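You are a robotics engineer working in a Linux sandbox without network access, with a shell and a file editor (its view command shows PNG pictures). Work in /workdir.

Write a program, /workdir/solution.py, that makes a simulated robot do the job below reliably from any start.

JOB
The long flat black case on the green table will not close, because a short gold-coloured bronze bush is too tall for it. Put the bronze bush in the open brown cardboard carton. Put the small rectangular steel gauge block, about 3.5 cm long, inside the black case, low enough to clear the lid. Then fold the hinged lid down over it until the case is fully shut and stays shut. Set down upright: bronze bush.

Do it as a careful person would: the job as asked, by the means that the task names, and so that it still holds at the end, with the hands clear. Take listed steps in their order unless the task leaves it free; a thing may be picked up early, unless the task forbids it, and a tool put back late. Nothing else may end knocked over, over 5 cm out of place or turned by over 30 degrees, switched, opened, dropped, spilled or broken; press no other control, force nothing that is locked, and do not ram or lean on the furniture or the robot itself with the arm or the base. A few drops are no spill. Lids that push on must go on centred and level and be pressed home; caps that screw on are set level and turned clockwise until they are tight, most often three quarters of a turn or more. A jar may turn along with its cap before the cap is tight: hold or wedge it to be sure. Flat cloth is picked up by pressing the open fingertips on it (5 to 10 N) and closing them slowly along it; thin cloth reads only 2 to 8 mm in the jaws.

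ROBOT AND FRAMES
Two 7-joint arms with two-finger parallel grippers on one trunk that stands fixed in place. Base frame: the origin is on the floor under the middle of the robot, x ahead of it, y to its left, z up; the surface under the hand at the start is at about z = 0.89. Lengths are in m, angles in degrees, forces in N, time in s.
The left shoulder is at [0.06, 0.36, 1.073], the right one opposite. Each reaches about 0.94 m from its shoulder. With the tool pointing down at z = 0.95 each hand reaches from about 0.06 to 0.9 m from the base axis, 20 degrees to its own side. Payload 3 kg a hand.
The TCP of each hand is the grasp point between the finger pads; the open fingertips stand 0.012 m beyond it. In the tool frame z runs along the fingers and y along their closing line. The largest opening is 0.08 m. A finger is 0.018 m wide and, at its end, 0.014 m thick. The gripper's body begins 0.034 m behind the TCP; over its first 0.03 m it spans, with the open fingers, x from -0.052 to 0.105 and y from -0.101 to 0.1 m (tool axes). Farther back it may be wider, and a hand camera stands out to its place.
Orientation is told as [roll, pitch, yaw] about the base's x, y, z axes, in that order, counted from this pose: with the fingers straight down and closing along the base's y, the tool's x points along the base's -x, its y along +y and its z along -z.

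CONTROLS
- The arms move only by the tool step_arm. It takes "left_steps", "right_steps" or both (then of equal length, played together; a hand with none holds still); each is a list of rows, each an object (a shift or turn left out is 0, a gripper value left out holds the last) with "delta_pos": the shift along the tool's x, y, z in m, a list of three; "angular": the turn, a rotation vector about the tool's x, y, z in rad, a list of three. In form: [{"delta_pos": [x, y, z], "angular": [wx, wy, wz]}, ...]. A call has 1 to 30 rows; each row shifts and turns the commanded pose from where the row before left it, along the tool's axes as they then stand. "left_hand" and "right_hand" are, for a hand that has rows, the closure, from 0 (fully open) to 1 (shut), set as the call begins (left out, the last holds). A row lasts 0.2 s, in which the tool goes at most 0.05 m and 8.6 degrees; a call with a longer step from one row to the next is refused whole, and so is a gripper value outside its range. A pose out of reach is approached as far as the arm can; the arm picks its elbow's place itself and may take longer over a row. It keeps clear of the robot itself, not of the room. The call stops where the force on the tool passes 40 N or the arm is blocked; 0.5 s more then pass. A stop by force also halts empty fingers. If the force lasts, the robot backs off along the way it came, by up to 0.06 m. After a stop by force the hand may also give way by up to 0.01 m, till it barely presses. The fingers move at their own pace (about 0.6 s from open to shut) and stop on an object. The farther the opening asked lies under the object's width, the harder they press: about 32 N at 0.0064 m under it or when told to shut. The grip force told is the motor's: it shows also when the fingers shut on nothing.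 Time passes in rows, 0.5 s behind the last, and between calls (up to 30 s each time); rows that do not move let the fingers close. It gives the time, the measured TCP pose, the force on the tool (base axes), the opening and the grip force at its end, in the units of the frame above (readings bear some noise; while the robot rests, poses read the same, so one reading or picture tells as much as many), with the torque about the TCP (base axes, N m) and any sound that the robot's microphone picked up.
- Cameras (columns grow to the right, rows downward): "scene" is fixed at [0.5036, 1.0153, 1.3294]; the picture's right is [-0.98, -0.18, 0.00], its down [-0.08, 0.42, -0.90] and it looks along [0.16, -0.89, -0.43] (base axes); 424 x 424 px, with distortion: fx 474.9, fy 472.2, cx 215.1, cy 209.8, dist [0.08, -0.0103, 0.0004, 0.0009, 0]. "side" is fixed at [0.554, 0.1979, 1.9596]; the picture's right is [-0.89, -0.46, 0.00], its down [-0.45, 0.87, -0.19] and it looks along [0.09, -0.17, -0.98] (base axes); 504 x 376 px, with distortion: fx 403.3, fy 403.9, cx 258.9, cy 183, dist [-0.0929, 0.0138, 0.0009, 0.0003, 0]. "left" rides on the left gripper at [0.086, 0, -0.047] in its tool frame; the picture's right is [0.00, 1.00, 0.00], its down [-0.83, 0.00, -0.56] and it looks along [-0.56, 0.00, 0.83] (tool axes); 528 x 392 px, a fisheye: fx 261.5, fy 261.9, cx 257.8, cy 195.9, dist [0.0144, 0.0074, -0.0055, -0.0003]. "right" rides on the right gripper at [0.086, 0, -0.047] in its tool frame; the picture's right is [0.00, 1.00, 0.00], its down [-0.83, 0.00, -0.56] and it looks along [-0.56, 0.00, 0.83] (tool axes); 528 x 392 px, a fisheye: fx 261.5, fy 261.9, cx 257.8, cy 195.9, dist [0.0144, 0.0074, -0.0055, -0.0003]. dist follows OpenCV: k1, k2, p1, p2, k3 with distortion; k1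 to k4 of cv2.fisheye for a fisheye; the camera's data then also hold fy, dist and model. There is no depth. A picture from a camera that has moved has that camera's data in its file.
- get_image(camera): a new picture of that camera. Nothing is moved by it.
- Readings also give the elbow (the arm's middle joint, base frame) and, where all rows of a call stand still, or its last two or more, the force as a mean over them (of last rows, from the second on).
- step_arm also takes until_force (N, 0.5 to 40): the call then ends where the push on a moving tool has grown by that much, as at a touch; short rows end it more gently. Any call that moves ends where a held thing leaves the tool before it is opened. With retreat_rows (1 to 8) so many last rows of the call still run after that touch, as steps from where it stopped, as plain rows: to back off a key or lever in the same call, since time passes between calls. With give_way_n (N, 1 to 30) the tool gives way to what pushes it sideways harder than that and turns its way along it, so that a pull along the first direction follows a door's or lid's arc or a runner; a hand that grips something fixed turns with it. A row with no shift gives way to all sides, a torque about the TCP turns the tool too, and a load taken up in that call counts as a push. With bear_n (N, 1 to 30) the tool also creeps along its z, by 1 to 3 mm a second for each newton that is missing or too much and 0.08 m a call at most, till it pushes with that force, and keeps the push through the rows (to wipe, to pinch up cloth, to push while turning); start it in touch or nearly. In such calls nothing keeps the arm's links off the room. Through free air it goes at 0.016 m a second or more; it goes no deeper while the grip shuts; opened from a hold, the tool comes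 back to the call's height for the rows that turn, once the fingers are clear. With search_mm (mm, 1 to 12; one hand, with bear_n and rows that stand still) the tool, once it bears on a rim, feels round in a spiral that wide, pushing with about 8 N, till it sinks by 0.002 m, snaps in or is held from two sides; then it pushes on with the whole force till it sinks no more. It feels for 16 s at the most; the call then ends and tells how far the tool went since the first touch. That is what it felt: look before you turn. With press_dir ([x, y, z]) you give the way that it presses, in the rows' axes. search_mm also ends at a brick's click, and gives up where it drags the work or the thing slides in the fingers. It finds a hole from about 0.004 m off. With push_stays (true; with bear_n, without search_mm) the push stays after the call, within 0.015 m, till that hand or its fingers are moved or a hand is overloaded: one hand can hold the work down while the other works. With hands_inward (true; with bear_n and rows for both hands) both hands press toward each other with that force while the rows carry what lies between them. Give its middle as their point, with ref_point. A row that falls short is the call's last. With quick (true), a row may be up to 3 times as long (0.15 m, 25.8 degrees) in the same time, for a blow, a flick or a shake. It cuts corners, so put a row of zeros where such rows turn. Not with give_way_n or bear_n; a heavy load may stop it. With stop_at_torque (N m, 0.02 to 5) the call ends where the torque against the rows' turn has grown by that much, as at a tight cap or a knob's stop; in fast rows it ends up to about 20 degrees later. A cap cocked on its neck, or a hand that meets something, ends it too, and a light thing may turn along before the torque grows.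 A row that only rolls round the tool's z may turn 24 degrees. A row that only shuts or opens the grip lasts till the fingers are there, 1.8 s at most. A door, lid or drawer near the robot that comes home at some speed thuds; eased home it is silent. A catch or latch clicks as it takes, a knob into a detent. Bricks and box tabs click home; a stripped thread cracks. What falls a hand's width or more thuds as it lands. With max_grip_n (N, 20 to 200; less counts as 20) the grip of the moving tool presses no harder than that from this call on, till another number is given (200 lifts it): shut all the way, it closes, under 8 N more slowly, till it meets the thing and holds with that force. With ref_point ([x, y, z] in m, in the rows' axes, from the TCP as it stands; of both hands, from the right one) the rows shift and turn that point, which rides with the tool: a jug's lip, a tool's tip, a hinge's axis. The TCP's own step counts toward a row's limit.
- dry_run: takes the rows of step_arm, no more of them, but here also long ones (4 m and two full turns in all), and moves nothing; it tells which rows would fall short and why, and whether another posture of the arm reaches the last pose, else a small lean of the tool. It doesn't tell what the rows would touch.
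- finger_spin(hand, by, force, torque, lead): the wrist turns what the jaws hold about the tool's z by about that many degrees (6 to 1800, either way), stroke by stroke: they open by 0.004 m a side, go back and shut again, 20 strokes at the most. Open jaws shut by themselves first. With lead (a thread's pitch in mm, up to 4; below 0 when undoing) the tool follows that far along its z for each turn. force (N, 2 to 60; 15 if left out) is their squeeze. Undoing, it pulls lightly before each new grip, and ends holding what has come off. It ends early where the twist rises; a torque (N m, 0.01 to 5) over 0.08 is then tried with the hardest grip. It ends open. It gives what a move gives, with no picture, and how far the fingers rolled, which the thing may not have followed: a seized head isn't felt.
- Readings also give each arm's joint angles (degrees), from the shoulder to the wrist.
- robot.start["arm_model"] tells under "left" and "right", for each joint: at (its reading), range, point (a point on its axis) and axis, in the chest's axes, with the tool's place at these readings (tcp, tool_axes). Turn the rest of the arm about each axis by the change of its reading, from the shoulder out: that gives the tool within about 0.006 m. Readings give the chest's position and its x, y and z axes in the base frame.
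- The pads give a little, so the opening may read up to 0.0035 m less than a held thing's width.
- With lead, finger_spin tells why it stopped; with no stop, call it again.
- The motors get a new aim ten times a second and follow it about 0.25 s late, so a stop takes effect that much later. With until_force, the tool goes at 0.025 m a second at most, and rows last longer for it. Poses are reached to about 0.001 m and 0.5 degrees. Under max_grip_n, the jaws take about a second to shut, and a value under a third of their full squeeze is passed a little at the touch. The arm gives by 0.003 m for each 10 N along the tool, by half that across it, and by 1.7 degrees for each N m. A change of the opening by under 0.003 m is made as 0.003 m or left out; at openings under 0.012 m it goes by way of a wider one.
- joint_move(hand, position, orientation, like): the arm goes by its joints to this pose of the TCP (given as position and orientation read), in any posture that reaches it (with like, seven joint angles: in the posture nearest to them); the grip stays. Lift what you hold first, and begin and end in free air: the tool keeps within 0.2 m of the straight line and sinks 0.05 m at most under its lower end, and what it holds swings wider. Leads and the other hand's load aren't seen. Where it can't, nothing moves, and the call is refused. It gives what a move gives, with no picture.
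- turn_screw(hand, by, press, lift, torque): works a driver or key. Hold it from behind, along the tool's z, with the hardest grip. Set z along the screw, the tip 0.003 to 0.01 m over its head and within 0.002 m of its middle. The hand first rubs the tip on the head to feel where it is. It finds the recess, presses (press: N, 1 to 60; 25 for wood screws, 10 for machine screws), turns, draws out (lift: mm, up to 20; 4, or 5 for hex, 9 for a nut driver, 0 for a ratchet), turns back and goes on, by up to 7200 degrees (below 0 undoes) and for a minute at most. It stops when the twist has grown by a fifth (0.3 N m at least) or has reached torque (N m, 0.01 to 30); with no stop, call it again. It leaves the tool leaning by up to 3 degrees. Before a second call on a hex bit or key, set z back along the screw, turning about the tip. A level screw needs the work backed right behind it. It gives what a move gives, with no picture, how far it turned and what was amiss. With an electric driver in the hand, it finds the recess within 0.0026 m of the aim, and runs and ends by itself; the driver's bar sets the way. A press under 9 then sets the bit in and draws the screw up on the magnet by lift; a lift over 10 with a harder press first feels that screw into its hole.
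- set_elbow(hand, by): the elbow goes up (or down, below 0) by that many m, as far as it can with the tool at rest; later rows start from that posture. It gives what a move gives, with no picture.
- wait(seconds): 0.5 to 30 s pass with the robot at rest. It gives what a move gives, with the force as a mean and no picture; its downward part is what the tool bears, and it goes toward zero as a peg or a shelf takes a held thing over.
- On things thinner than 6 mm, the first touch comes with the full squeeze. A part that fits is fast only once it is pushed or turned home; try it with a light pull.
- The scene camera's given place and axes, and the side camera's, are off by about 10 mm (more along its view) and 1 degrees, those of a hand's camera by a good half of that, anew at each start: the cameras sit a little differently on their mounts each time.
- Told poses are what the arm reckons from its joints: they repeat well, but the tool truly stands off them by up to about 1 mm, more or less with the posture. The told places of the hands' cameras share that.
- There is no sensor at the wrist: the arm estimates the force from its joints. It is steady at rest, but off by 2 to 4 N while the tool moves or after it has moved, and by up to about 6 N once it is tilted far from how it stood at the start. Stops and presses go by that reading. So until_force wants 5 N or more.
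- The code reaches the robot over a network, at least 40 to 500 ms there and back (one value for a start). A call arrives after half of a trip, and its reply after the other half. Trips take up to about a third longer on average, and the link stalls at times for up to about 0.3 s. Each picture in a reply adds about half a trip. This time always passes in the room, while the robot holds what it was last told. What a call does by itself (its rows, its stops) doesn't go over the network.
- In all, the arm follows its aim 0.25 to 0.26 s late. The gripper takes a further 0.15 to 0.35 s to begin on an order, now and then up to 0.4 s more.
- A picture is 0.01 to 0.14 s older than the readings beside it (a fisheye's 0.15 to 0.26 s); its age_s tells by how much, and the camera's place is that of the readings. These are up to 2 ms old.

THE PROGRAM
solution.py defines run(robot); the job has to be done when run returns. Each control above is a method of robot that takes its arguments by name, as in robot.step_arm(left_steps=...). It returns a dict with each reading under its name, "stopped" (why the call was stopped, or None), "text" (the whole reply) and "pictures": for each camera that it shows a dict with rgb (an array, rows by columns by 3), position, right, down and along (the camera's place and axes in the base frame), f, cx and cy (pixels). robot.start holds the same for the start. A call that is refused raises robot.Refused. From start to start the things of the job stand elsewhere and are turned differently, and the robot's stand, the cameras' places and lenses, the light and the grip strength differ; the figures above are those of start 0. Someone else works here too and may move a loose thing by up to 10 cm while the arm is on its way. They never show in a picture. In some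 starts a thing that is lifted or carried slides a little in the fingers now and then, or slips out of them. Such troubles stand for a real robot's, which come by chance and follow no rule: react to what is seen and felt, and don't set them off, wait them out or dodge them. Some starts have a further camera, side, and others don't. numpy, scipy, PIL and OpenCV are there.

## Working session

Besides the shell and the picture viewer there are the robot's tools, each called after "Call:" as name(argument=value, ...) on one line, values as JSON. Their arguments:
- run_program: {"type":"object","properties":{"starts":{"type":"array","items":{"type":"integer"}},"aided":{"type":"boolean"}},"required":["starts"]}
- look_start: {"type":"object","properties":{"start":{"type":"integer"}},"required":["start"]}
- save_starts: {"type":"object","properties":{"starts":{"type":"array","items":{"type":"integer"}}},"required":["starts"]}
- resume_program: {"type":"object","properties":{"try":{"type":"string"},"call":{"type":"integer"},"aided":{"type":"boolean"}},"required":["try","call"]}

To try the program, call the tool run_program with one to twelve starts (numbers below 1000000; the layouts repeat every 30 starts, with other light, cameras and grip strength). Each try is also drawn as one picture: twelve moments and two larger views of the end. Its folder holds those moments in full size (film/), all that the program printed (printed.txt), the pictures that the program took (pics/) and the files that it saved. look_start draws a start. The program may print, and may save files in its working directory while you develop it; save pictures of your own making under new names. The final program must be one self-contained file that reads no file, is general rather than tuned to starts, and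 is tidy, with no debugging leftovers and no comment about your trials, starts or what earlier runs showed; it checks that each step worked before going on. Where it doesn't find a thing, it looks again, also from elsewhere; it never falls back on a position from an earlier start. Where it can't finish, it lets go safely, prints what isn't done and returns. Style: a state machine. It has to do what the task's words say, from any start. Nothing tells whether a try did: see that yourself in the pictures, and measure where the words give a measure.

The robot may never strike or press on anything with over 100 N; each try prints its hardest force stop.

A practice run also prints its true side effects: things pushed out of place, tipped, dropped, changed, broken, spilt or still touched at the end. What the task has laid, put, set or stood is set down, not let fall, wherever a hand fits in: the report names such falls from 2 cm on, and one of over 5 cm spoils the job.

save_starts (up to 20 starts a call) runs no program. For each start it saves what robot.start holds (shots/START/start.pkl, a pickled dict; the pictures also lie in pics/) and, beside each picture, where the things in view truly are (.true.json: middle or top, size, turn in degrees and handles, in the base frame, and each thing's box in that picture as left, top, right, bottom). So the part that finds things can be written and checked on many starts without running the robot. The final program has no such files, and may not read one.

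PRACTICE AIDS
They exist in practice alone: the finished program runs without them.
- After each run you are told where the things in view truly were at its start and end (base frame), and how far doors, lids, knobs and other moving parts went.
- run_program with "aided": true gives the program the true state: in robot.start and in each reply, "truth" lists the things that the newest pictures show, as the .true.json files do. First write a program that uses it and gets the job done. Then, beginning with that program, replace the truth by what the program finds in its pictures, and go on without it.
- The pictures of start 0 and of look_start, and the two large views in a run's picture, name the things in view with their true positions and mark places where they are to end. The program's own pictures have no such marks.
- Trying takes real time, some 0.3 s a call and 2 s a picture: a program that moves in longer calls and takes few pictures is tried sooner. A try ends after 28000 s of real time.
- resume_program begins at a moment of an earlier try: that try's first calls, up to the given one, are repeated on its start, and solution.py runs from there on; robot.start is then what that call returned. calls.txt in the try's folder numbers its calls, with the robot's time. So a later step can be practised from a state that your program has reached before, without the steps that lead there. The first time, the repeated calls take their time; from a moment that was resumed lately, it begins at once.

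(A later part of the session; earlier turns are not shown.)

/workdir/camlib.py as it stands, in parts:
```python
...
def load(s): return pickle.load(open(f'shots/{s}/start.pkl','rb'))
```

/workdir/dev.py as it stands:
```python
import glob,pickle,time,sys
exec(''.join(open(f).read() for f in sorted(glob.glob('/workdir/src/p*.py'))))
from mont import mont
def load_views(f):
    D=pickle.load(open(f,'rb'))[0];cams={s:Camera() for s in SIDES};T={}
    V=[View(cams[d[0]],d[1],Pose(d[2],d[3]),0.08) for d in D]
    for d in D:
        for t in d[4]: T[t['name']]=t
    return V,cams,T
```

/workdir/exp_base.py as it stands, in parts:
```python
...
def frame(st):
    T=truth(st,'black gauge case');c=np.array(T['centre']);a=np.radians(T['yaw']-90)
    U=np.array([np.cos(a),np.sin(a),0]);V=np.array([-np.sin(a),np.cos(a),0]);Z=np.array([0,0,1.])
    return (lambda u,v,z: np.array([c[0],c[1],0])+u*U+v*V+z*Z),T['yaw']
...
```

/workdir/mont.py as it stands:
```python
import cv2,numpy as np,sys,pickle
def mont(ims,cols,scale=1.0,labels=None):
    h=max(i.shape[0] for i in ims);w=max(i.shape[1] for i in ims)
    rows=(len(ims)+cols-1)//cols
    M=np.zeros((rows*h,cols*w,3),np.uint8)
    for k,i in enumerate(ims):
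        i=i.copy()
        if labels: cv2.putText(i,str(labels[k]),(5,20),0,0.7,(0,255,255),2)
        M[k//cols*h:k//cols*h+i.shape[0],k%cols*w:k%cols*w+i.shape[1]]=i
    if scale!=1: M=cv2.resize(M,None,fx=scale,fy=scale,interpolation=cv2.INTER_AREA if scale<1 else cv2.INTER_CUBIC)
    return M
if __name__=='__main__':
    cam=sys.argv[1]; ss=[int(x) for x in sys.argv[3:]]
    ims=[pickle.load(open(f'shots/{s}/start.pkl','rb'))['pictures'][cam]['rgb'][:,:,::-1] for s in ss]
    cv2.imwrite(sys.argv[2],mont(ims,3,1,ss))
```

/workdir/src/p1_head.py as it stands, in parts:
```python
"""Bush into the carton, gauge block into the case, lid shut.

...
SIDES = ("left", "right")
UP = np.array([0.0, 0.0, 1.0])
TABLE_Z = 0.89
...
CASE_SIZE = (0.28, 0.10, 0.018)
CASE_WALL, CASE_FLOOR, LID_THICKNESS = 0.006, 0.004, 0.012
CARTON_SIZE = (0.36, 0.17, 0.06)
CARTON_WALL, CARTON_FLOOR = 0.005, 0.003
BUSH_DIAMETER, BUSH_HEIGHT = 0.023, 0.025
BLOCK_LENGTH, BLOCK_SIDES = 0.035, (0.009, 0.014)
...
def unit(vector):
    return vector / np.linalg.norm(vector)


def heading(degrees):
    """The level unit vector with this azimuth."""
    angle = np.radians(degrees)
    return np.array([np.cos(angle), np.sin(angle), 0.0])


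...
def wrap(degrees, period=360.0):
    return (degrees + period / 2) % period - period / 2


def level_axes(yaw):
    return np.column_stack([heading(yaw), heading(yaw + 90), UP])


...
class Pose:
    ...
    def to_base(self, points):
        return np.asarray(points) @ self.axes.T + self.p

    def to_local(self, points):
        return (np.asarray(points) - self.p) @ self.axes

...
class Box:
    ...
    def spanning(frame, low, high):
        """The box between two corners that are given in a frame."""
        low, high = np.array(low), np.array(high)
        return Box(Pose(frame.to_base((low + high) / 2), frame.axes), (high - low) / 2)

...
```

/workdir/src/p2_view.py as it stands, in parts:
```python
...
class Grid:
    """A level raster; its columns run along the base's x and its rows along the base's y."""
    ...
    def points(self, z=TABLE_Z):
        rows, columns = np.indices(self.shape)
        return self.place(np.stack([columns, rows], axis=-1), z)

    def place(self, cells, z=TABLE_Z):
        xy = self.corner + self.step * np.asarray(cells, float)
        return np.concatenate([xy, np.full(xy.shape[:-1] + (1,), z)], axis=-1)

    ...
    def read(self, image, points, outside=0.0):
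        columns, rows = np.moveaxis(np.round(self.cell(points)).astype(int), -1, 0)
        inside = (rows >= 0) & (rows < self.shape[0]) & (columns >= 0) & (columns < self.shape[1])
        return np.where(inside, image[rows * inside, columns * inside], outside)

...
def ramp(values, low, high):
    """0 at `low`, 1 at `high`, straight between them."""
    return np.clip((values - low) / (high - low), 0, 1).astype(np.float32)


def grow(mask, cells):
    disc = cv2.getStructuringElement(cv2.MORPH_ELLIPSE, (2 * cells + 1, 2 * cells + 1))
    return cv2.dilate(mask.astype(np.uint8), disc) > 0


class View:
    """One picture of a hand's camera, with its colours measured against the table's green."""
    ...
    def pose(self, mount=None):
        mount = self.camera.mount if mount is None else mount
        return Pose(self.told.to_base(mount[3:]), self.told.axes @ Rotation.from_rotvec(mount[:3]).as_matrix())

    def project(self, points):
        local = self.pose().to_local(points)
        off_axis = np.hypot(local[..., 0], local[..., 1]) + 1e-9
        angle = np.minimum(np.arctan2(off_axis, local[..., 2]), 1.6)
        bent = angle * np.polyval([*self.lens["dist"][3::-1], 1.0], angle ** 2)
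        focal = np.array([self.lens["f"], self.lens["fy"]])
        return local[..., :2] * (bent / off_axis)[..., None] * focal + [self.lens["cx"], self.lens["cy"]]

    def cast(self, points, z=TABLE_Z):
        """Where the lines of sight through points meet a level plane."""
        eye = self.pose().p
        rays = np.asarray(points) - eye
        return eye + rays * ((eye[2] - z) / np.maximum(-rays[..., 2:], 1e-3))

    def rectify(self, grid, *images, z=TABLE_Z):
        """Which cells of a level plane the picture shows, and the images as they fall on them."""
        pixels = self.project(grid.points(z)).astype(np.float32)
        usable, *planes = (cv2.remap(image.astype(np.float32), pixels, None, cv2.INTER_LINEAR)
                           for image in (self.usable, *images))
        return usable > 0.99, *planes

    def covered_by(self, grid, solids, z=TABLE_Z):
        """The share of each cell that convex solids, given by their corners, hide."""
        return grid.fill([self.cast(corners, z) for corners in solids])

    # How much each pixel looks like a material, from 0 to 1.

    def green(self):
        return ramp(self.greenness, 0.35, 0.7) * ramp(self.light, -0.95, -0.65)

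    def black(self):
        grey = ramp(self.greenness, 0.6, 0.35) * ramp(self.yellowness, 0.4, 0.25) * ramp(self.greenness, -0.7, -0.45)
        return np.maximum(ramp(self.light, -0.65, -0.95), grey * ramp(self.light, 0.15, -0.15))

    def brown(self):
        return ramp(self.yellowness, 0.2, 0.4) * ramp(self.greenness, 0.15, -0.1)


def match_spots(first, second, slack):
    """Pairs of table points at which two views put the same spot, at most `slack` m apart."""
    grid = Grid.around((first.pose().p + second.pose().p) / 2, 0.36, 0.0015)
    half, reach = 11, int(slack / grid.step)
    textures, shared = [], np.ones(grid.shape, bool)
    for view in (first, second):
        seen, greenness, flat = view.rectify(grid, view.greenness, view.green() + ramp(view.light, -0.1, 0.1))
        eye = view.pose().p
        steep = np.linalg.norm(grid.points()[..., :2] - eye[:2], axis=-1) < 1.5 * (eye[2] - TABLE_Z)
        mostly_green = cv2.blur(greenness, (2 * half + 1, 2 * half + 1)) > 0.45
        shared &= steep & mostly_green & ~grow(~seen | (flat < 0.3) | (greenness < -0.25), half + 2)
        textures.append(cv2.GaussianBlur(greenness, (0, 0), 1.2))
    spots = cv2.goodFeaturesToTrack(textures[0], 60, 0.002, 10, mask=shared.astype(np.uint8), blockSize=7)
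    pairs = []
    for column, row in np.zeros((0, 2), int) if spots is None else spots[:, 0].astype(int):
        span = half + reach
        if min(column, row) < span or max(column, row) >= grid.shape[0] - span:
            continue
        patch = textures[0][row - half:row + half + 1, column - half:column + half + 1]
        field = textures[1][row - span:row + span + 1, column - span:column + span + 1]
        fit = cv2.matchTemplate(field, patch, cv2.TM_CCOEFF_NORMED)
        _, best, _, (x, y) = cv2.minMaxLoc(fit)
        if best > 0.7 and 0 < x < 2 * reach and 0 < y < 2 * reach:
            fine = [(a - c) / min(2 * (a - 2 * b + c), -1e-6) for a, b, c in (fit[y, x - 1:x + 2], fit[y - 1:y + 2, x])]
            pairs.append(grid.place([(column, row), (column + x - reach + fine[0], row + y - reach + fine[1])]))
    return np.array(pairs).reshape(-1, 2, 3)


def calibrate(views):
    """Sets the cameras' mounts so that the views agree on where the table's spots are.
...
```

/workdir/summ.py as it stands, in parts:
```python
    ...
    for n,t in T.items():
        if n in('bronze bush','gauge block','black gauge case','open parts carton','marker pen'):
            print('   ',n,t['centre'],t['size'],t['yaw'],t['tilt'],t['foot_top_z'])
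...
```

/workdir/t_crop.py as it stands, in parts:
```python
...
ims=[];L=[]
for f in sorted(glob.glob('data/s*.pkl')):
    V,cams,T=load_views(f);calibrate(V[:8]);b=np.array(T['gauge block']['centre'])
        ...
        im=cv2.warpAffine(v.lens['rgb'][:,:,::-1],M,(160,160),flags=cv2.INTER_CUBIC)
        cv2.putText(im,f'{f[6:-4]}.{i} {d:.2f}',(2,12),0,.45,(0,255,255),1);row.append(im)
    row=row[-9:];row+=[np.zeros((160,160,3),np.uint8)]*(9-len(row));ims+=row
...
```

View /workdir/pics/a.png

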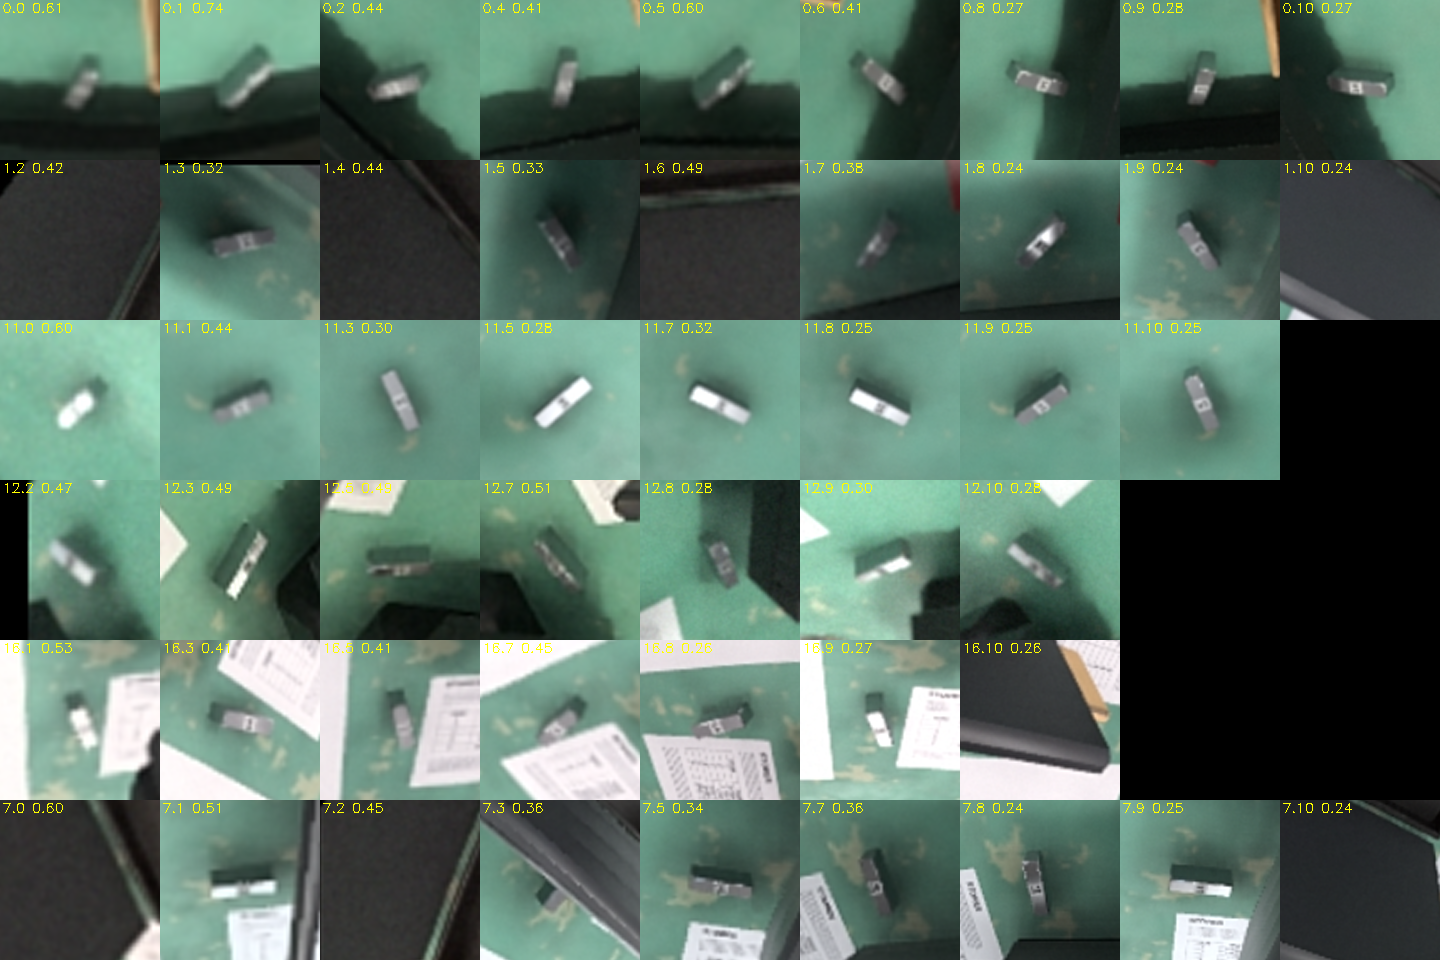

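```bash
cd /workdir; python3 - <<'E'
s=open('src/p2_view.py').read()
i=s.index("    # How much each pixel looks like a material");j=s.index("def match_spots")
s=s[:i]+'''    # How much each pixel looks like a material, from 0 to 1.

    def green(self):
        return ramp(self.greenness, 0.35, 0.7) * ramp(self.light, -1.2, -0.9)

    def grey(self):
        return (ramp(self.greenness, 0.55, 0.3) * ramp(self.greenness, -0.65, -0.4)
                * ramp(self.yellowness, 0.19, 0.09) * ramp(self.yellowness, -0.5, -0.35))

    def black(self):
        """Dark green counts half: it may be a shadow, or a glossy wall that mirrors the table."""
        dark = ramp(self.light, -0.65, -0.95) * (0.5 + 0.5 * ramp(self.greenness, 0.8, 0.45))
        return np.maximum(dark * ramp(self.greenness, -1.1, -0.7), self.grey() * ramp(self.light, 0.15, -0.15))

    def brown(self):
        return ramp(self.yellowness, 0.25, 0.45) * ramp(self.greenness, 0.15, -0.1)

    def gold(self):
        return ramp(self.yellowness, 0.25, 0.5) * ramp(self.greenness, 0.6, 0.35) * ramp(self.greenness, -1.9, -1.5)


'''+s[j:]
open('src/p2_view.py','w').write(s)
E
cat > src/p3_things.py <<'E'


# ---------------------------------------------------------------- the things

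@dataclass(frozen=True)
class Thing:
    x: float
    y: float
    yaw: float

    @property
    def frame(self):
        """On the table under the thing's middle, with x along its length."""
        return Pose(np.array([self.x, self.y, TABLE_Z]), level_axes(self.yaw))

    def gap_to(self, other):
        return float(np.hypot(self.x - other.x, self.y - other.y))


@dataclass(frozen=True)
class Container(Thing):
    def body(self):
        length, width, height = self.size
        return Box.spanning(self.frame, (-length / 2, -width / 2, 0), (length / 2, width / 2, height))

    def solids(self):
        return [self.body().corners()]

    def walls(self):
        x, y, height = self.size[0] / 2, self.size[1] / 2, self.size[2]
        return [Box.spanning(self.frame, (*low, 0), (*high, height)) for low, high in (
            ((-x, -y), (x, self.wall - y)), ((-x, y - self.wall), (x, y)),
            ((-x, -y), (self.wall - x, y)), ((x - self.wall, -y), (x, y)))]

    def depth_inside(self, points):
        """How far points lie inside the walls, seen from above."""
        local = np.abs(self.frame.to_local(points))[..., :2]
        return np.min(np.array(self.size[:2]) / 2 - self.wall - local, axis=-1)

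    def holds(self, thing):
        return bool(self.depth_inside(thing.frame.p) > 0)


@dataclass(frozen=True)
class Carton(Container):
    size, wall, floor = CARTON_SIZE, CARTON_WALL, TABLE_Z + CARTON_FLOOR


@dataclass(frozen=True)
class Case(Container):
    """Its frame's y points from the hinge to the front; `lid` is the lid's angle, 0 when shut."""
    lid: float = LID_OPEN
    size, wall, floor = CASE_SIZE, CASE_WALL, TABLE_Z + CASE_FLOOR

    @property
    def lid_frame(self):
        """At the middle of the hinge, with y toward the lid's free edge and z out of its top."""
        tilt = Rotation.from_euler("x", self.lid, degrees=True).as_matrix()
        return Pose(self.frame.to_base((0, -self.size[1] / 2, self.size[2])), self.frame.axes @ tilt)

    def slab(self):
        length, width, _ = self.size
        return Box.spanning(self.lid_frame, (-length / 2, 0, 0), (length / 2, width, LID_THICKNESS))

    def tab(self):
        length, width, _ = self.size
        return Box.spanning(self.lid_frame, (length / 2, 0.3 * width, 0.002), (length / 2 + 0.016, 0.7 * width, 0.01))

    def solids(self):
        return [self.body().corners(), self.slab().corners()]


@dataclass(frozen=True)
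class Block(Thing):
    """The gauge block, lying on one of its long faces."""
    floor: float = TABLE_Z
    height: float = BLOCK_SIDES[1]
    name, material = "gauge block", staticmethod(View.grey)

    @property
    def width(self):
        return sum(BLOCK_SIDES) - self.height

    def solids(self):
        x, y, z = BLOCK_LENGTH / 2, self.width / 2, self.floor - TABLE_Z
        return [Box.spanning(self.frame, (-x, -y, z), (x, y, z + self.height)).corners()]

    def face(self):
        """The part that has the thing's own colour: the sides only mirror the table."""
        return [self.solids()[0][1::2]]

    def postures(self):
        return [replace(self, yaw=yaw, height=height) for height in BLOCK_SIDES[::-1] for yaw in range(0, 180, 20)]


@dataclass(frozen=True)
class Bush(Thing):
    """The bronze bush; when it lies on its side, `yaw` is the azimuth of its axis."""
    floor: float = TABLE_Z
    upright: bool = True
    name, material = "bronze bush", staticmethod(View.gold)

    @property
    def height(self):
        return BUSH_HEIGHT if self.upright else BUSH_DIAMETER

    def solids(self):
        ring = [BUSH_DIAMETER / 2 * heading(angle) + end * BUSH_HEIGHT / 2 * UP
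                for end in (-1, 1) for angle in range(0, 360, 20)]
        local = np.array(ring) if self.upright else np.array(ring)[:, ::-1]
        return [self.frame.to_base(local + (self.floor - TABLE_Z + self.height / 2) * UP)]

    def face(self):
        return self.solids()

    def postures(self):
        return [replace(self, upright=True)] + [replace(self, yaw=yaw, upright=False) for yaw in range(0, 180, 30)]


# ---------------------------------------------------------------- finding them

def climb(thing, score, steps, rounds):
    """Changes the fields named in `steps` for as long as the score grows, in ever finer steps."""
    best = score(thing)
    for scale in 0.5 ** np.arange(rounds):
        for _ in range(12):
            before = best
            for field, step in steps.items():
                for change in (step * scale, -step * scale):
                    trial = replace(thing, **{field: getattr(thing, field) + change})
                    value = score(trial)
                    if value > best:
                        thing, best = trial, value
                        break
            if best == before:
                break
    return thing, best


def workspace(step):
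    return Grid.around((0.5, 0.0), 0.9, step)


def rectangles(views, material, size, count=3):
    """The likeliest places (x, y, yaw) of a box of this size and material."""
    grid = workspace(0.006)
    least = np.full(grid.shape, 2.0, np.float32)
    for view in views:
        seen, share = view.rectify(grid, material(view), z=TABLE_Z + size[2] / 2)
        least = np.where(seen, np.minimum(least, share), least)
    votes = np.where(least > 1, 0, 2 * least - 1).astype(np.float32)
    around = Grid.around((0, 0), 0.27, grid.step).points(0)
    best, best_yaw = np.full(grid.shape, -1.0), np.zeros(grid.shape)
    for yaw in range(0, 180, 6):
        beyond = np.max(np.abs(around @ level_axes(yaw))[..., :2] - np.array(size[:2]) / 2, axis=-1)
        inner, outer = beyond < 0, (beyond > 0.006) & (beyond < 0.036)
        score = cv2.filter2D(votes, -1, (inner / inner.sum() - outer / outer.sum()).astype(np.float32))
        best_yaw[score > best] = yaw
        best = np.maximum(best, score)
    return [(*grid.place(cell)[:2], best_yaw[cell[1], cell[0]]) for cell in peaks(best, count, 15, 0.5)]


def peaks(image, count, spacing, least):
    """The (column, row) of an image's highest peaks."""
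    image, found = image.astype(np.float32), []
    while len(found) < count:
        _, height, _, cell = cv2.minMaxLoc(image)
        if height < least:
            break
        found.append(cell)
        cv2.circle(image, cell, spacing, -1.0, -1)
    return found


def fit_container(guess, views, material, steps, in_front=()):
    """Fits a container's outline to the pictures.

    Returns it with a score: how much more of the material lies inside the outline than around it.
    """
    corners = np.vstack(guess.solids())
    z = corners[:, 2].max()
    maps = []
    for view in views:
        if view.pose().p[2] > z + 0.04:
            outline = view.cast(corners, z)[:, :2]
            radius = np.ptp(outline, axis=0).max() / 2 + 0.05
            grid = Grid.around((outline.min(axis=0) + outline.max(axis=0)) / 2, radius, radius / 130)
            seen, share = view.rectify(grid, material(view), z=z)
            weight = seen * (1 - view.covered_by(grid, in_front, z))
            maps.append((view, grid, weight, weight * (2 * share - 1)))

    def agreement(thing):
        solids = thing.solids()
        return sum(float(np.vdot(view.covered_by(grid, solids, z), votes)) for view, grid, _, votes in maps)

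    thing, _ = climb(guess, agreement, steps, 5)
    sums = np.zeros((2, 2))
    for view, grid, weight, votes in maps:
        inner = view.covered_by(grid, thing.solids(), z) > 0.5
        for row, region in zip(sums, (inner, grow(inner, 8) & ~grow(inner, 2))):
            row += votes[region].sum(), weight[region].sum()
    means = sums[:, 0] / (sums[:, 1] + 300)
    return thing, float(means[0] - means[1]) / 2


def fit_case(guess, views, in_front=()):
    return fit_container(guess, views, View.black, dict(x=0.008, y=0.008, yaw=3.0, lid=6.0), in_front)


def fit_carton(guess, views, in_front=()):
    return fit_container(guess, views, View.brown, dict(x=0.008, y=0.008, yaw=3.0), in_front)


def best_of(fits, least):
    thing, score = max(fits, key=lambda fit: fit[1], default=(None, 0.0))
    return thing if score > least else None


def find_case(views):
    guesses = [Case(x, y, yaw + turn, lid) for x, y, yaw in rectangles(views, View.black, CASE_SIZE, 2)
               for turn in (0, 180) for lid in (LID_OPEN,)]
    return best_of([fit_case(guess, views) for guess in guesses], 0.4)


def find_carton(views, in_front=()):
    guesses = [Carton(*place) for place in rectangles(views, View.brown, CARTON_SIZE, 2)]
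    return best_of([fit_carton(guess, views, in_front) for guess in guesses], 0.6)


def standing_out(view, grid, z, material, window=0.06):
    """Which cells the view shows, and how much each is of the material and unlike the ground around."""
    seen, share, *channels = view.rectify(grid, material(view), view.greenness / 0.7, view.light / 0.7,
                                          view.yellowness / 0.5, z=z)
    difference = np.zeros(grid.shape, np.float32)
    for channel in channels:
        coded = np.clip(128 + 28 * channel, 0, 255).astype(np.uint8)
        difference += (channel - (cv2.medianBlur(coded, int(window / grid.step) | 1) - 127.5) / 28) ** 2
    return seen, share * ramp(np.sqrt(difference), 0.35, 0.9)


def fit_part(guess, views, in_front, any_posture):
    """Fits a small part to the pictures. Returns it with a score from 0 to 1 and how well it was seen."""
    z = guess.floor + guess.height
    grid = Grid.around(guess.frame.p, 0.06, 0.001)
    maps = []
    for view in views:
        seen, share = standing_out(view, grid, z, guess.material)
        weight = seen * (1 - view.covered_by(grid, in_front, z))
        inner = view.covered_by(grid, guess.face(), z)
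        sight = view.pose().p - guess.frame.p
        if np.vdot(inner, weight) > 0.75 * inner.sum():
            sharpness = min(1.0, 0.3 * unit(sight)[2] / np.linalg.norm(sight)) ** 2
            maps.append((view, sharpness, weight, share * weight))
    total = sum(sharpness for _, sharpness, _, _ in maps)
    if not maps:
        return guess, 0.0, 0.0

    def overlap(part):
        """The overlap of the part's face and the cells that stand out, over their union nearby."""
        face, solids, value = part.face(), part.solids(), 0.0
        for view, sharpness, weight, share in maps:
            inner = view.covered_by(grid, face, z) * weight
            whole = view.covered_by(grid, solids, z)
            around = np.minimum(4 * cv2.blur(whole, (17, 17)), 1) * (1 - whole)
            value += sharpness * np.vdot(inner, share) / (inner.sum() + np.vdot(around, share) + 1)
        return float(value / total)

    starts = sorted(guess.postures(), key=overlap)[-3:] if any_posture else [guess]
    part, score = max((climb(start, overlap, dict(x=0.003, y=0.003, yaw=10.0), 4) for start in starts),
                      key=lambda fit: fit[1])
    return part, score, total


def spot_parts(kind, views, grid, in_front):
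    """Places where a small part of this kind may lie, the likeliest first."""
    z = TABLE_Z + kind(0, 0, 0).height
    votes, weights = np.zeros(grid.shape, np.float32), np.full(grid.shape, 0.15, np.float32)
    for view in views:
        seen, share = standing_out(view, grid, z, kind.material)
        sight = view.pose().p - grid.points(z)
        sharpness = np.minimum(1.0, 0.3 * sight[..., 2] / np.sum(sight ** 2, axis=-1)) ** 2
        weight = seen * (1 - view.covered_by(grid, in_front, z)) * sharpness
        votes += weight * share
        weights += weight
    mean = votes / weights
    blobs = cv2.GaussianBlur(mean, (0, 0), 0.005 / grid.step) - cv2.GaussianBlur(mean, (0, 0), 0.016 / grid.step)
    return [grid.place(cell) for cell in peaks(blobs, 8, int(0.025 / grid.step), 0.08)]
E
sed -i 's/^CARTON_SIZE = /LID_OPEN = 105.0\nCARTON_SIZE = /' src/p1_head.py
cat >> dev.py <<'E'
def load_cal(f):
    import os
    V,cams,T=load_views(f);m=f.replace('/s','/m')
    if not os.path.exists(m):
        calibrate(V[:8]);pickle.dump({s:cams[s].mount for s in SIDES},open(m,'wb'))
    for s,x in pickle.load(open(m,'rb')).items(): cams[s].mount=x
    return V,cams,T
def err(th,t,off,per): return 'None' if th is None else '(%.1f %.1f %.1f)'%((th.x-t['centre'][0])*1e3,(th.y-t['centre'][1])*1e3,wrap(th.yaw-t['yaw']-off,per))
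E
cat > t_find.py <<'E'
from dev import *
for f in sorted(glob.glob('data/s*.pkl')):
    V,cams,T=load_cal(f);t=time.time();W=V[:8]
    case=find_case(W);carton=find_carton(W,case.solids())
    print(f,'case',err(case,T['black gauge case'],-90,360),'%.1f %.2f'%(case.lid,fit_case(case,W,carton.solids())[1]),err(fit_case(case,W,carton.solids())[0],T['black gauge case'],-90,360),'carton',err(carton,T['open parts carton'],0,180),'%.2f'%fit_carton(carton,W)[1],'%.1fs'%(time.time()-t))
    front=[case.slab().corners()]+[w.corners() for w in carton.walls()]
    for kind,n,off in ((Bush,'bronze bush',0),(Block,'gauge block',90)):
        t=time.time();out=[]
        for p in spot_parts(kind,W,workspace(0.003),front):
            g=kind(p[0],p[1],0);g=replace(g,floor=case.floor if case.holds(g) else TABLE_Z)
            q,sc,tot=fit_part(g,W,front,True);true=np.hypot(*(np.array(T[n]['centre'][:2])-[q.x,q.y]))<.02
            out.append(('*%s h%.3f '%(err(q,T[n],off,180),q.height) if true else '[%.2f %.2f] '%(q.x,q.y))+'%.2f/%.1f'%(sc,tot))
        print('   ',n,', '.join(out),'%.1fs'%(time.time()-t))
E
python3 t_find.py
```

```text
data/s0.pkl case (-3.5 -1.5 0.0) 102.8 0.84 (-3.5 -1.5 0.0) carton (-2.0 4.0 -0.9) 0.91 1.5s
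    bronze bush *(1.5 1.6 88.8) h0.025 0.71/1.4, [0.67 0.33] 0.00/0.0, [0.77 0.25] 0.37/1.5, [0.73 0.35] 0.49/2.0, [0.73 0.37] 0.43/0.9, [0.46 0.14] 0.26/1.1, [0.45 0.11] 0.22/1.0, [0.45 0.25] 0.16/1.7 1.6s
    gauge block [0.74 -0.23] 0.56/2.4, [0.75 0.32] 0.74/1.9, [0.77 0.28] 0.72/1.9, *(0.5 0.8 1.0) h0.014 0.78/0.9, [0.78 -0.47] 0.51/0.6, [0.82 -0.15] 0.44/1.4, [0.54 -0.11] 0.69/0.1, [0.78 -0.02] 0.46/1.8 1.3s
data/s1.pkl case (-0.5 -2.0 -0.8) 105.0 0.84 (-0.5 -2.0 -0.4) carton (-1.0 4.5 -0.2) 0.92 1.4s
    bronze bush *(1.1 -2.5 -72.5) h0.025 0.78/1.8, [0.72 0.41] 0.41/0.6, *(2.3 -3.6 25.0) h0.023 0.74/1.4, [0.72 0.41] 0.41/0.8, [0.08 -0.14] 0.36/0.0, [0.64 0.31] 0.32/0.4 1.6s
    gauge block [0.74 -0.23] 0.55/2.4, [0.73 0.37] 0.76/0.7, *(0.0 -1.0 0.5) h0.014 0.75/1.9, [0.78 -0.48] 0.50/1.0, [0.82 -0.16] 0.43/1.3, [0.73 0.33] 0.70/0.6, [0.79 -0.02] 0.47/1.5, [0.53 -0.04] 0.45/1.5 1.3s
data/s11.pkl case (-2.0 -0.5 -0.4) 99.4 0.91 (-2.0 -0.5 -0.2) carton (3.0 2.0 -0.4) 0.89 1.5s
    bronze bush *(0.5 0.8 -45.0) h0.025 0.81/1.8, [0.69 -0.12] 0.40/1.7, [0.58 -0.17] 0.00/0.0, [0.69 -0.12] 0.40/1.5, [0.45 -0.71] 0.62/0.2, [0.56 -0.07] 0.43/0.8, [0.41 -0.21] 0.30/2.6, [0.33 -0.29] 0.15/1.5 1.9s
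    gauge block [0.65 -0.15] 0.72/1.7, [0.61 -0.16] 0.73/1.1, [0.54 -0.56] 0.52/2.0, *(0.4 0.4 1.0) h0.014 0.81/3.0, [0.49 -0.63] 0.52/0.8, [0.63 -0.15] 0.66/1.9, [0.36 -0.68] 0.59/0.4, [0.32 -0.48] 0.64/1.1 1.3s
data/s12.pkl case (-4.0 -1.5 -0.4) 103.5 0.85 (-3.5 -1.5 -0.4) carton (-2.5 -2.5 0.2) 0.93 1.3s
    bronze bush [0.54 0.21] 0.63/2.2, [0.54 0.10] 0.69/0.4, [0.54 0.23] 0.64/2.3, [0.66 0.42] 0.71/0.9, *(0.7 -0.0 -38.8) h0.023 0.52/2.0, [0.45 0.15] 0.00/0.0, [0.70 0.40] 0.00/0.0, [0.56 0.44] 0.00/0.0 1.6s
    gauge block [0.74 -0.18] 0.53/2.2, [0.54 0.17] 0.72/1.4, [0.54 0.13] 0.61/0.8, [0.78 -0.43] 0.52/0.6, [0.48 -0.14] 0.45/1.7, *(-0.6 -1.2 -1.2) h0.014 0.77/0.6, [0.82 -0.10] 0.44/1.3, [0.78 0.03] 0.42/1.5 1.4s
data/s16.pkl case (1.5 -2.5 -0.8) 103.5 0.84 (1.5 -3.0 -0.6) carton (-2.0 3.0 -1.2) 0.90 1.5s
    bronze bush *(0.3 -2.5 -81.2) h0.025 0.87/1.2, [0.67 0.25] 0.00/0.0, *(0.3 -2.5 -55.0) h0.025 0.85/1.6, [0.72 0.45] 0.48/0.5, [0.50 0.07] 0.34/1.4, [0.50 0.13] 0.24/2.3, [0.50 0.08] 0.24/2.2, [0.68 0.21] 0.00/0.0 1.6s
    gauge block [0.78 -0.23] 0.56/1.9, [0.83 -0.48] 0.52/1.2, [0.59 -0.11] 0.63/0.8, [0.84 -0.03] 0.69/0.9, [0.66 -0.11] 0.67/1.2, [0.93 -0.04] 0.49/0.4, [0.58 -0.03] 0.45/1.8, [0.83 -0.10] 0.57/0.4 1.4s
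data/s7.pkl case (2.0 -2.0 0.0) 102.8 0.86 (1.5 -2.5 0.2) carton (1.5 2.0 0.0) 0.93 1.5s
    bronze bush *(1.1 0.5 -75.0) h0.025 0.72/2.9, [0.76 0.28] 0.30/1.6, [0.45 -0.14] 0.21/1.5, [0.76 0.28] 0.30/1.8, *(1.1 0.5 -55.0) h0.025 0.71/3.3, [0.45 -0.14] 0.20/1.5, [0.59 0.36] 0.00/0.3, [0.56 0.23] 0.00/0.9 1.9s
    gauge block [0.74 -0.23] 0.51/2.3, [0.80 0.29] 0.62/1.4, [0.78 -0.01] 0.51/1.9, [0.48 -0.19] 0.52/2.4, [0.84 0.31] 0.62/0.6, [0.53 -0.03] 0.51/2.2, [0.53 -0.12] 0.53/1.2, *(0.6 -0.8 2.0) h0.014 0.69/1.2 1.5s
```

```bash
cd /workdir; python3 - <<'E'
s=open('src/p3_things.py').read()
i=s.index("def standing_out");j=s.index("def fit_part")
s=s[:i]+'''def standing_out(view, grid, z, part):
    """Which cells the view shows, and how much each belongs to a small patch of the part's material."""
    seen, share, *channels = view.rectify(grid, part.material(view), view.greenness / 0.7, view.light / 0.7,
                                          view.yellowness / 0.5, z=z)
    size = int(part.bulk / grid.step) | 1
    disc = cv2.getStructuringElement(cv2.MORPH_ELLIPSE, (size, size))
    contrast = np.zeros(grid.shape, np.float32)
    for channel in channels:
        ground = [cv2.morphologyEx(cv2.morphologyEx(channel, first, disc), second, disc)
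                  for first, second in itertools.permutations((cv2.MORPH_OPEN, cv2.MORPH_CLOSE))]
        contrast += (channel - sum(ground) / 2) ** 2
    return seen, share * ramp(np.sqrt(contrast), 0.3, 0.8)


'''+s[j:]
s=s.replace("standing_out(view, grid, z, guess.material)","standing_out(view, grid, z, guess)").replace("standing_out(view, grid, z, kind.material)","standing_out(view, grid, z, kind)")
s=s.replace('name, material = "gauge block", staticmethod(View.grey)','name, material, bulk = "gauge block", staticmethod(View.grey), 0.02')
s=s.replace('name, material = "bronze bush", staticmethod(View.gold)','name, material, bulk = "bronze bush", staticmethod(View.gold), 0.034')
open('src/p3_things.py','w').write(s)
E
python3 t_find.py | grep -v case; cat > t_crop2.py <<'E'
from dev import *
ims=[]
for f in sorted(glob.glob('data/s*.pkl')):
    V,cams,T=load_cal(f);b=np.array(T['bronze bush']['centre']);row=[];row2=[]
    for i,v in enumerate(V):
        u=v.project(b);d=np.linalg.norm(v.pose().p-b)
        if not(5<u[0]<523 and 5<u[1]<387 and v.usable[int(u[1]),int(u[0])]): continue
        g=Grid.around(b,.03,.0005);seen,*c=v.rectify(g,*np.moveaxis(v.lens['rgb'],-1,0)[::-1],z=.919)
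        im=np.dstack(c).astype(np.uint8);cv2.putText(im,f'{f[6:-4]}.{i} {d:.2f}',(2,12),0,.45,(0,255,255),1);row.append(im)
        row.append(cv2.cvtColor((standing_out(v,g,.919,Bush)[1]*255).astype(np.uint8),cv2.COLOR_GRAY2BGR))
    row=row[-12:];row+=[np.zeros((121,121,3),np.uint8)]*(12-len(row));ims+=row
cv2.imwrite('pics/a.png',mont(ims,12))
E
python3 t_crop2.py
```

```text
    bronze bush *(1.5 1.6 88.8) h0.025 0.71/1.4, [0.77 0.25] 0.43/1.5, [0.73 0.35] 0.44/1.1, [0.73 0.37] 0.47/0.9, [0.46 0.14] 0.26/1.1, [0.45 0.11] 0.22/1.0, [0.45 0.25] 0.16/1.7, [0.46 0.18] 0.24/1.2 3.3s
    gauge block [0.77 0.28] 0.71/1.9, [0.75 0.32] 0.72/1.9, *(1.2 0.4 1.0) h0.014 0.75/0.9, [0.75 0.32] 0.72/1.9, [0.54 -0.03] 0.41/1.7, [0.79 -0.03] 0.33/1.8, [0.54 -0.02] 0.44/1.7, [0.55 -0.02] 0.46/1.7 2.2s
    bronze bush *(1.1 -2.5 -72.5) h0.025 0.78/1.8, [0.72 0.41] 0.44/0.6, *(2.3 -3.6 25.0) h0.023 0.74/1.4, [0.72 0.41] 0.44/0.8, [0.72 0.41] 0.43/0.6 2.5s
    gauge block *(0.0 -1.0 0.5) h0.014 0.75/1.9, [0.73 0.36] 0.76/0.7, [0.73 0.33] 0.71/0.6, [0.55 -0.11] 0.48/0.8, [0.72 -0.10] 0.43/1.0, [0.31 0.33] 0.36/0.2, [0.72 0.21] 0.19/2.4, [0.52 0.30] 0.33/0.9 1.6s
    bronze bush *(0.5 0.4 -45.0) h0.025 0.80/1.8, [0.69 -0.12] 0.44/1.6, [0.58 -0.17] 0.00/0.0, [0.69 -0.12] 0.43/1.5, [0.45 -0.71] 0.62/0.2, [0.56 -0.07] 0.44/0.8, [0.41 -0.22] 0.30/2.6, [-0.09 -0.03] 0.51/0.0 3.2s
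    gauge block *(0.7 0.0 1.0) h0.014 0.81/3.0, [0.49 -0.63] 0.40/0.8, [0.33 -0.48] 0.38/0.4, [0.26 0.04] 0.00/0.3, [0.30 -0.47] 0.37/0.4, [0.70 -0.67] 0.34/1.7, [0.61 -0.16] 0.79/0.5, [0.92 -0.54] 0.36/0.8 1.6s
    bronze bush [0.54 0.23] 0.66/2.3, [0.54 0.10] 0.71/0.4, [0.54 0.21] 0.64/2.2, *(0.7 -0.0 -38.8) h0.023 0.53/2.0, [0.66 0.42] 0.70/0.9, [0.45 0.15] 0.00/0.0, [0.70 0.40] 0.00/0.0, *(0.7 -0.4 -53.8) h0.025 0.62/2.0 3.3s
    gauge block [0.54 0.17] 0.72/1.4, [0.54 0.13] 0.61/0.8, *(-1.0 -0.9 -1.2) h0.014 0.76/0.6, [0.54 0.17] 0.72/1.3, [0.77 0.03] 0.29/1.5, [0.55 0.02] 0.41/1.2, [0.42 -0.39] 0.38/0.7, [0.59 0.03] 0.35/1.7 1.8s
    bronze bush *(0.3 -2.9 -75.0) h0.025 0.87/1.2, *(0.3 -2.5 -55.0) h0.025 0.85/1.6, [0.50 0.07] 0.35/1.4, [0.72 0.45] 0.47/0.5, [0.50 0.13] 0.24/2.3, [0.50 0.08] 0.24/2.2, [0.67 0.25] 0.00/0.0, [0.50 0.21] 0.17/2.2 3.0s
    gauge block [0.73 -0.11] 0.48/1.0, [0.84 -0.09] 0.56/0.5, [0.84 -0.07] 0.64/0.9, [0.84 -0.03] 0.68/0.9, [0.70 -0.11] 0.46/1.1, [0.75 -0.10] 0.59/0.7, [0.81 -0.11] 0.51/0.6, [0.71 -0.10] 0.58/1.0 1.7s
    bronze bush *(1.1 0.5 -75.0) h0.025 0.72/2.9, [0.76 0.28] 0.33/1.6, [0.75 0.27] 0.28/1.8, [0.45 -0.14] 0.21/1.5, *(1.1 0.5 -55.0) h0.025 0.71/3.3, [0.45 -0.14] 0.24/1.4, [0.45 -0.15] 0.17/2.0, [0.45 -0.10] 0.09/1.5 3.5s
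    gauge block [0.80 0.29] 0.72/1.3, [0.84 0.31] 0.65/0.6, *(0.6 -0.4 3.2) h0.014 0.63/1.1, [0.81 0.30] 0.77/0.7, [0.30 0.34] 0.35/0.2, [0.78 -0.01] 0.32/1.9, [0.54 -0.03] 0.42/2.2, [0.65 -0.02] 0.27/2.6 1.9s
```

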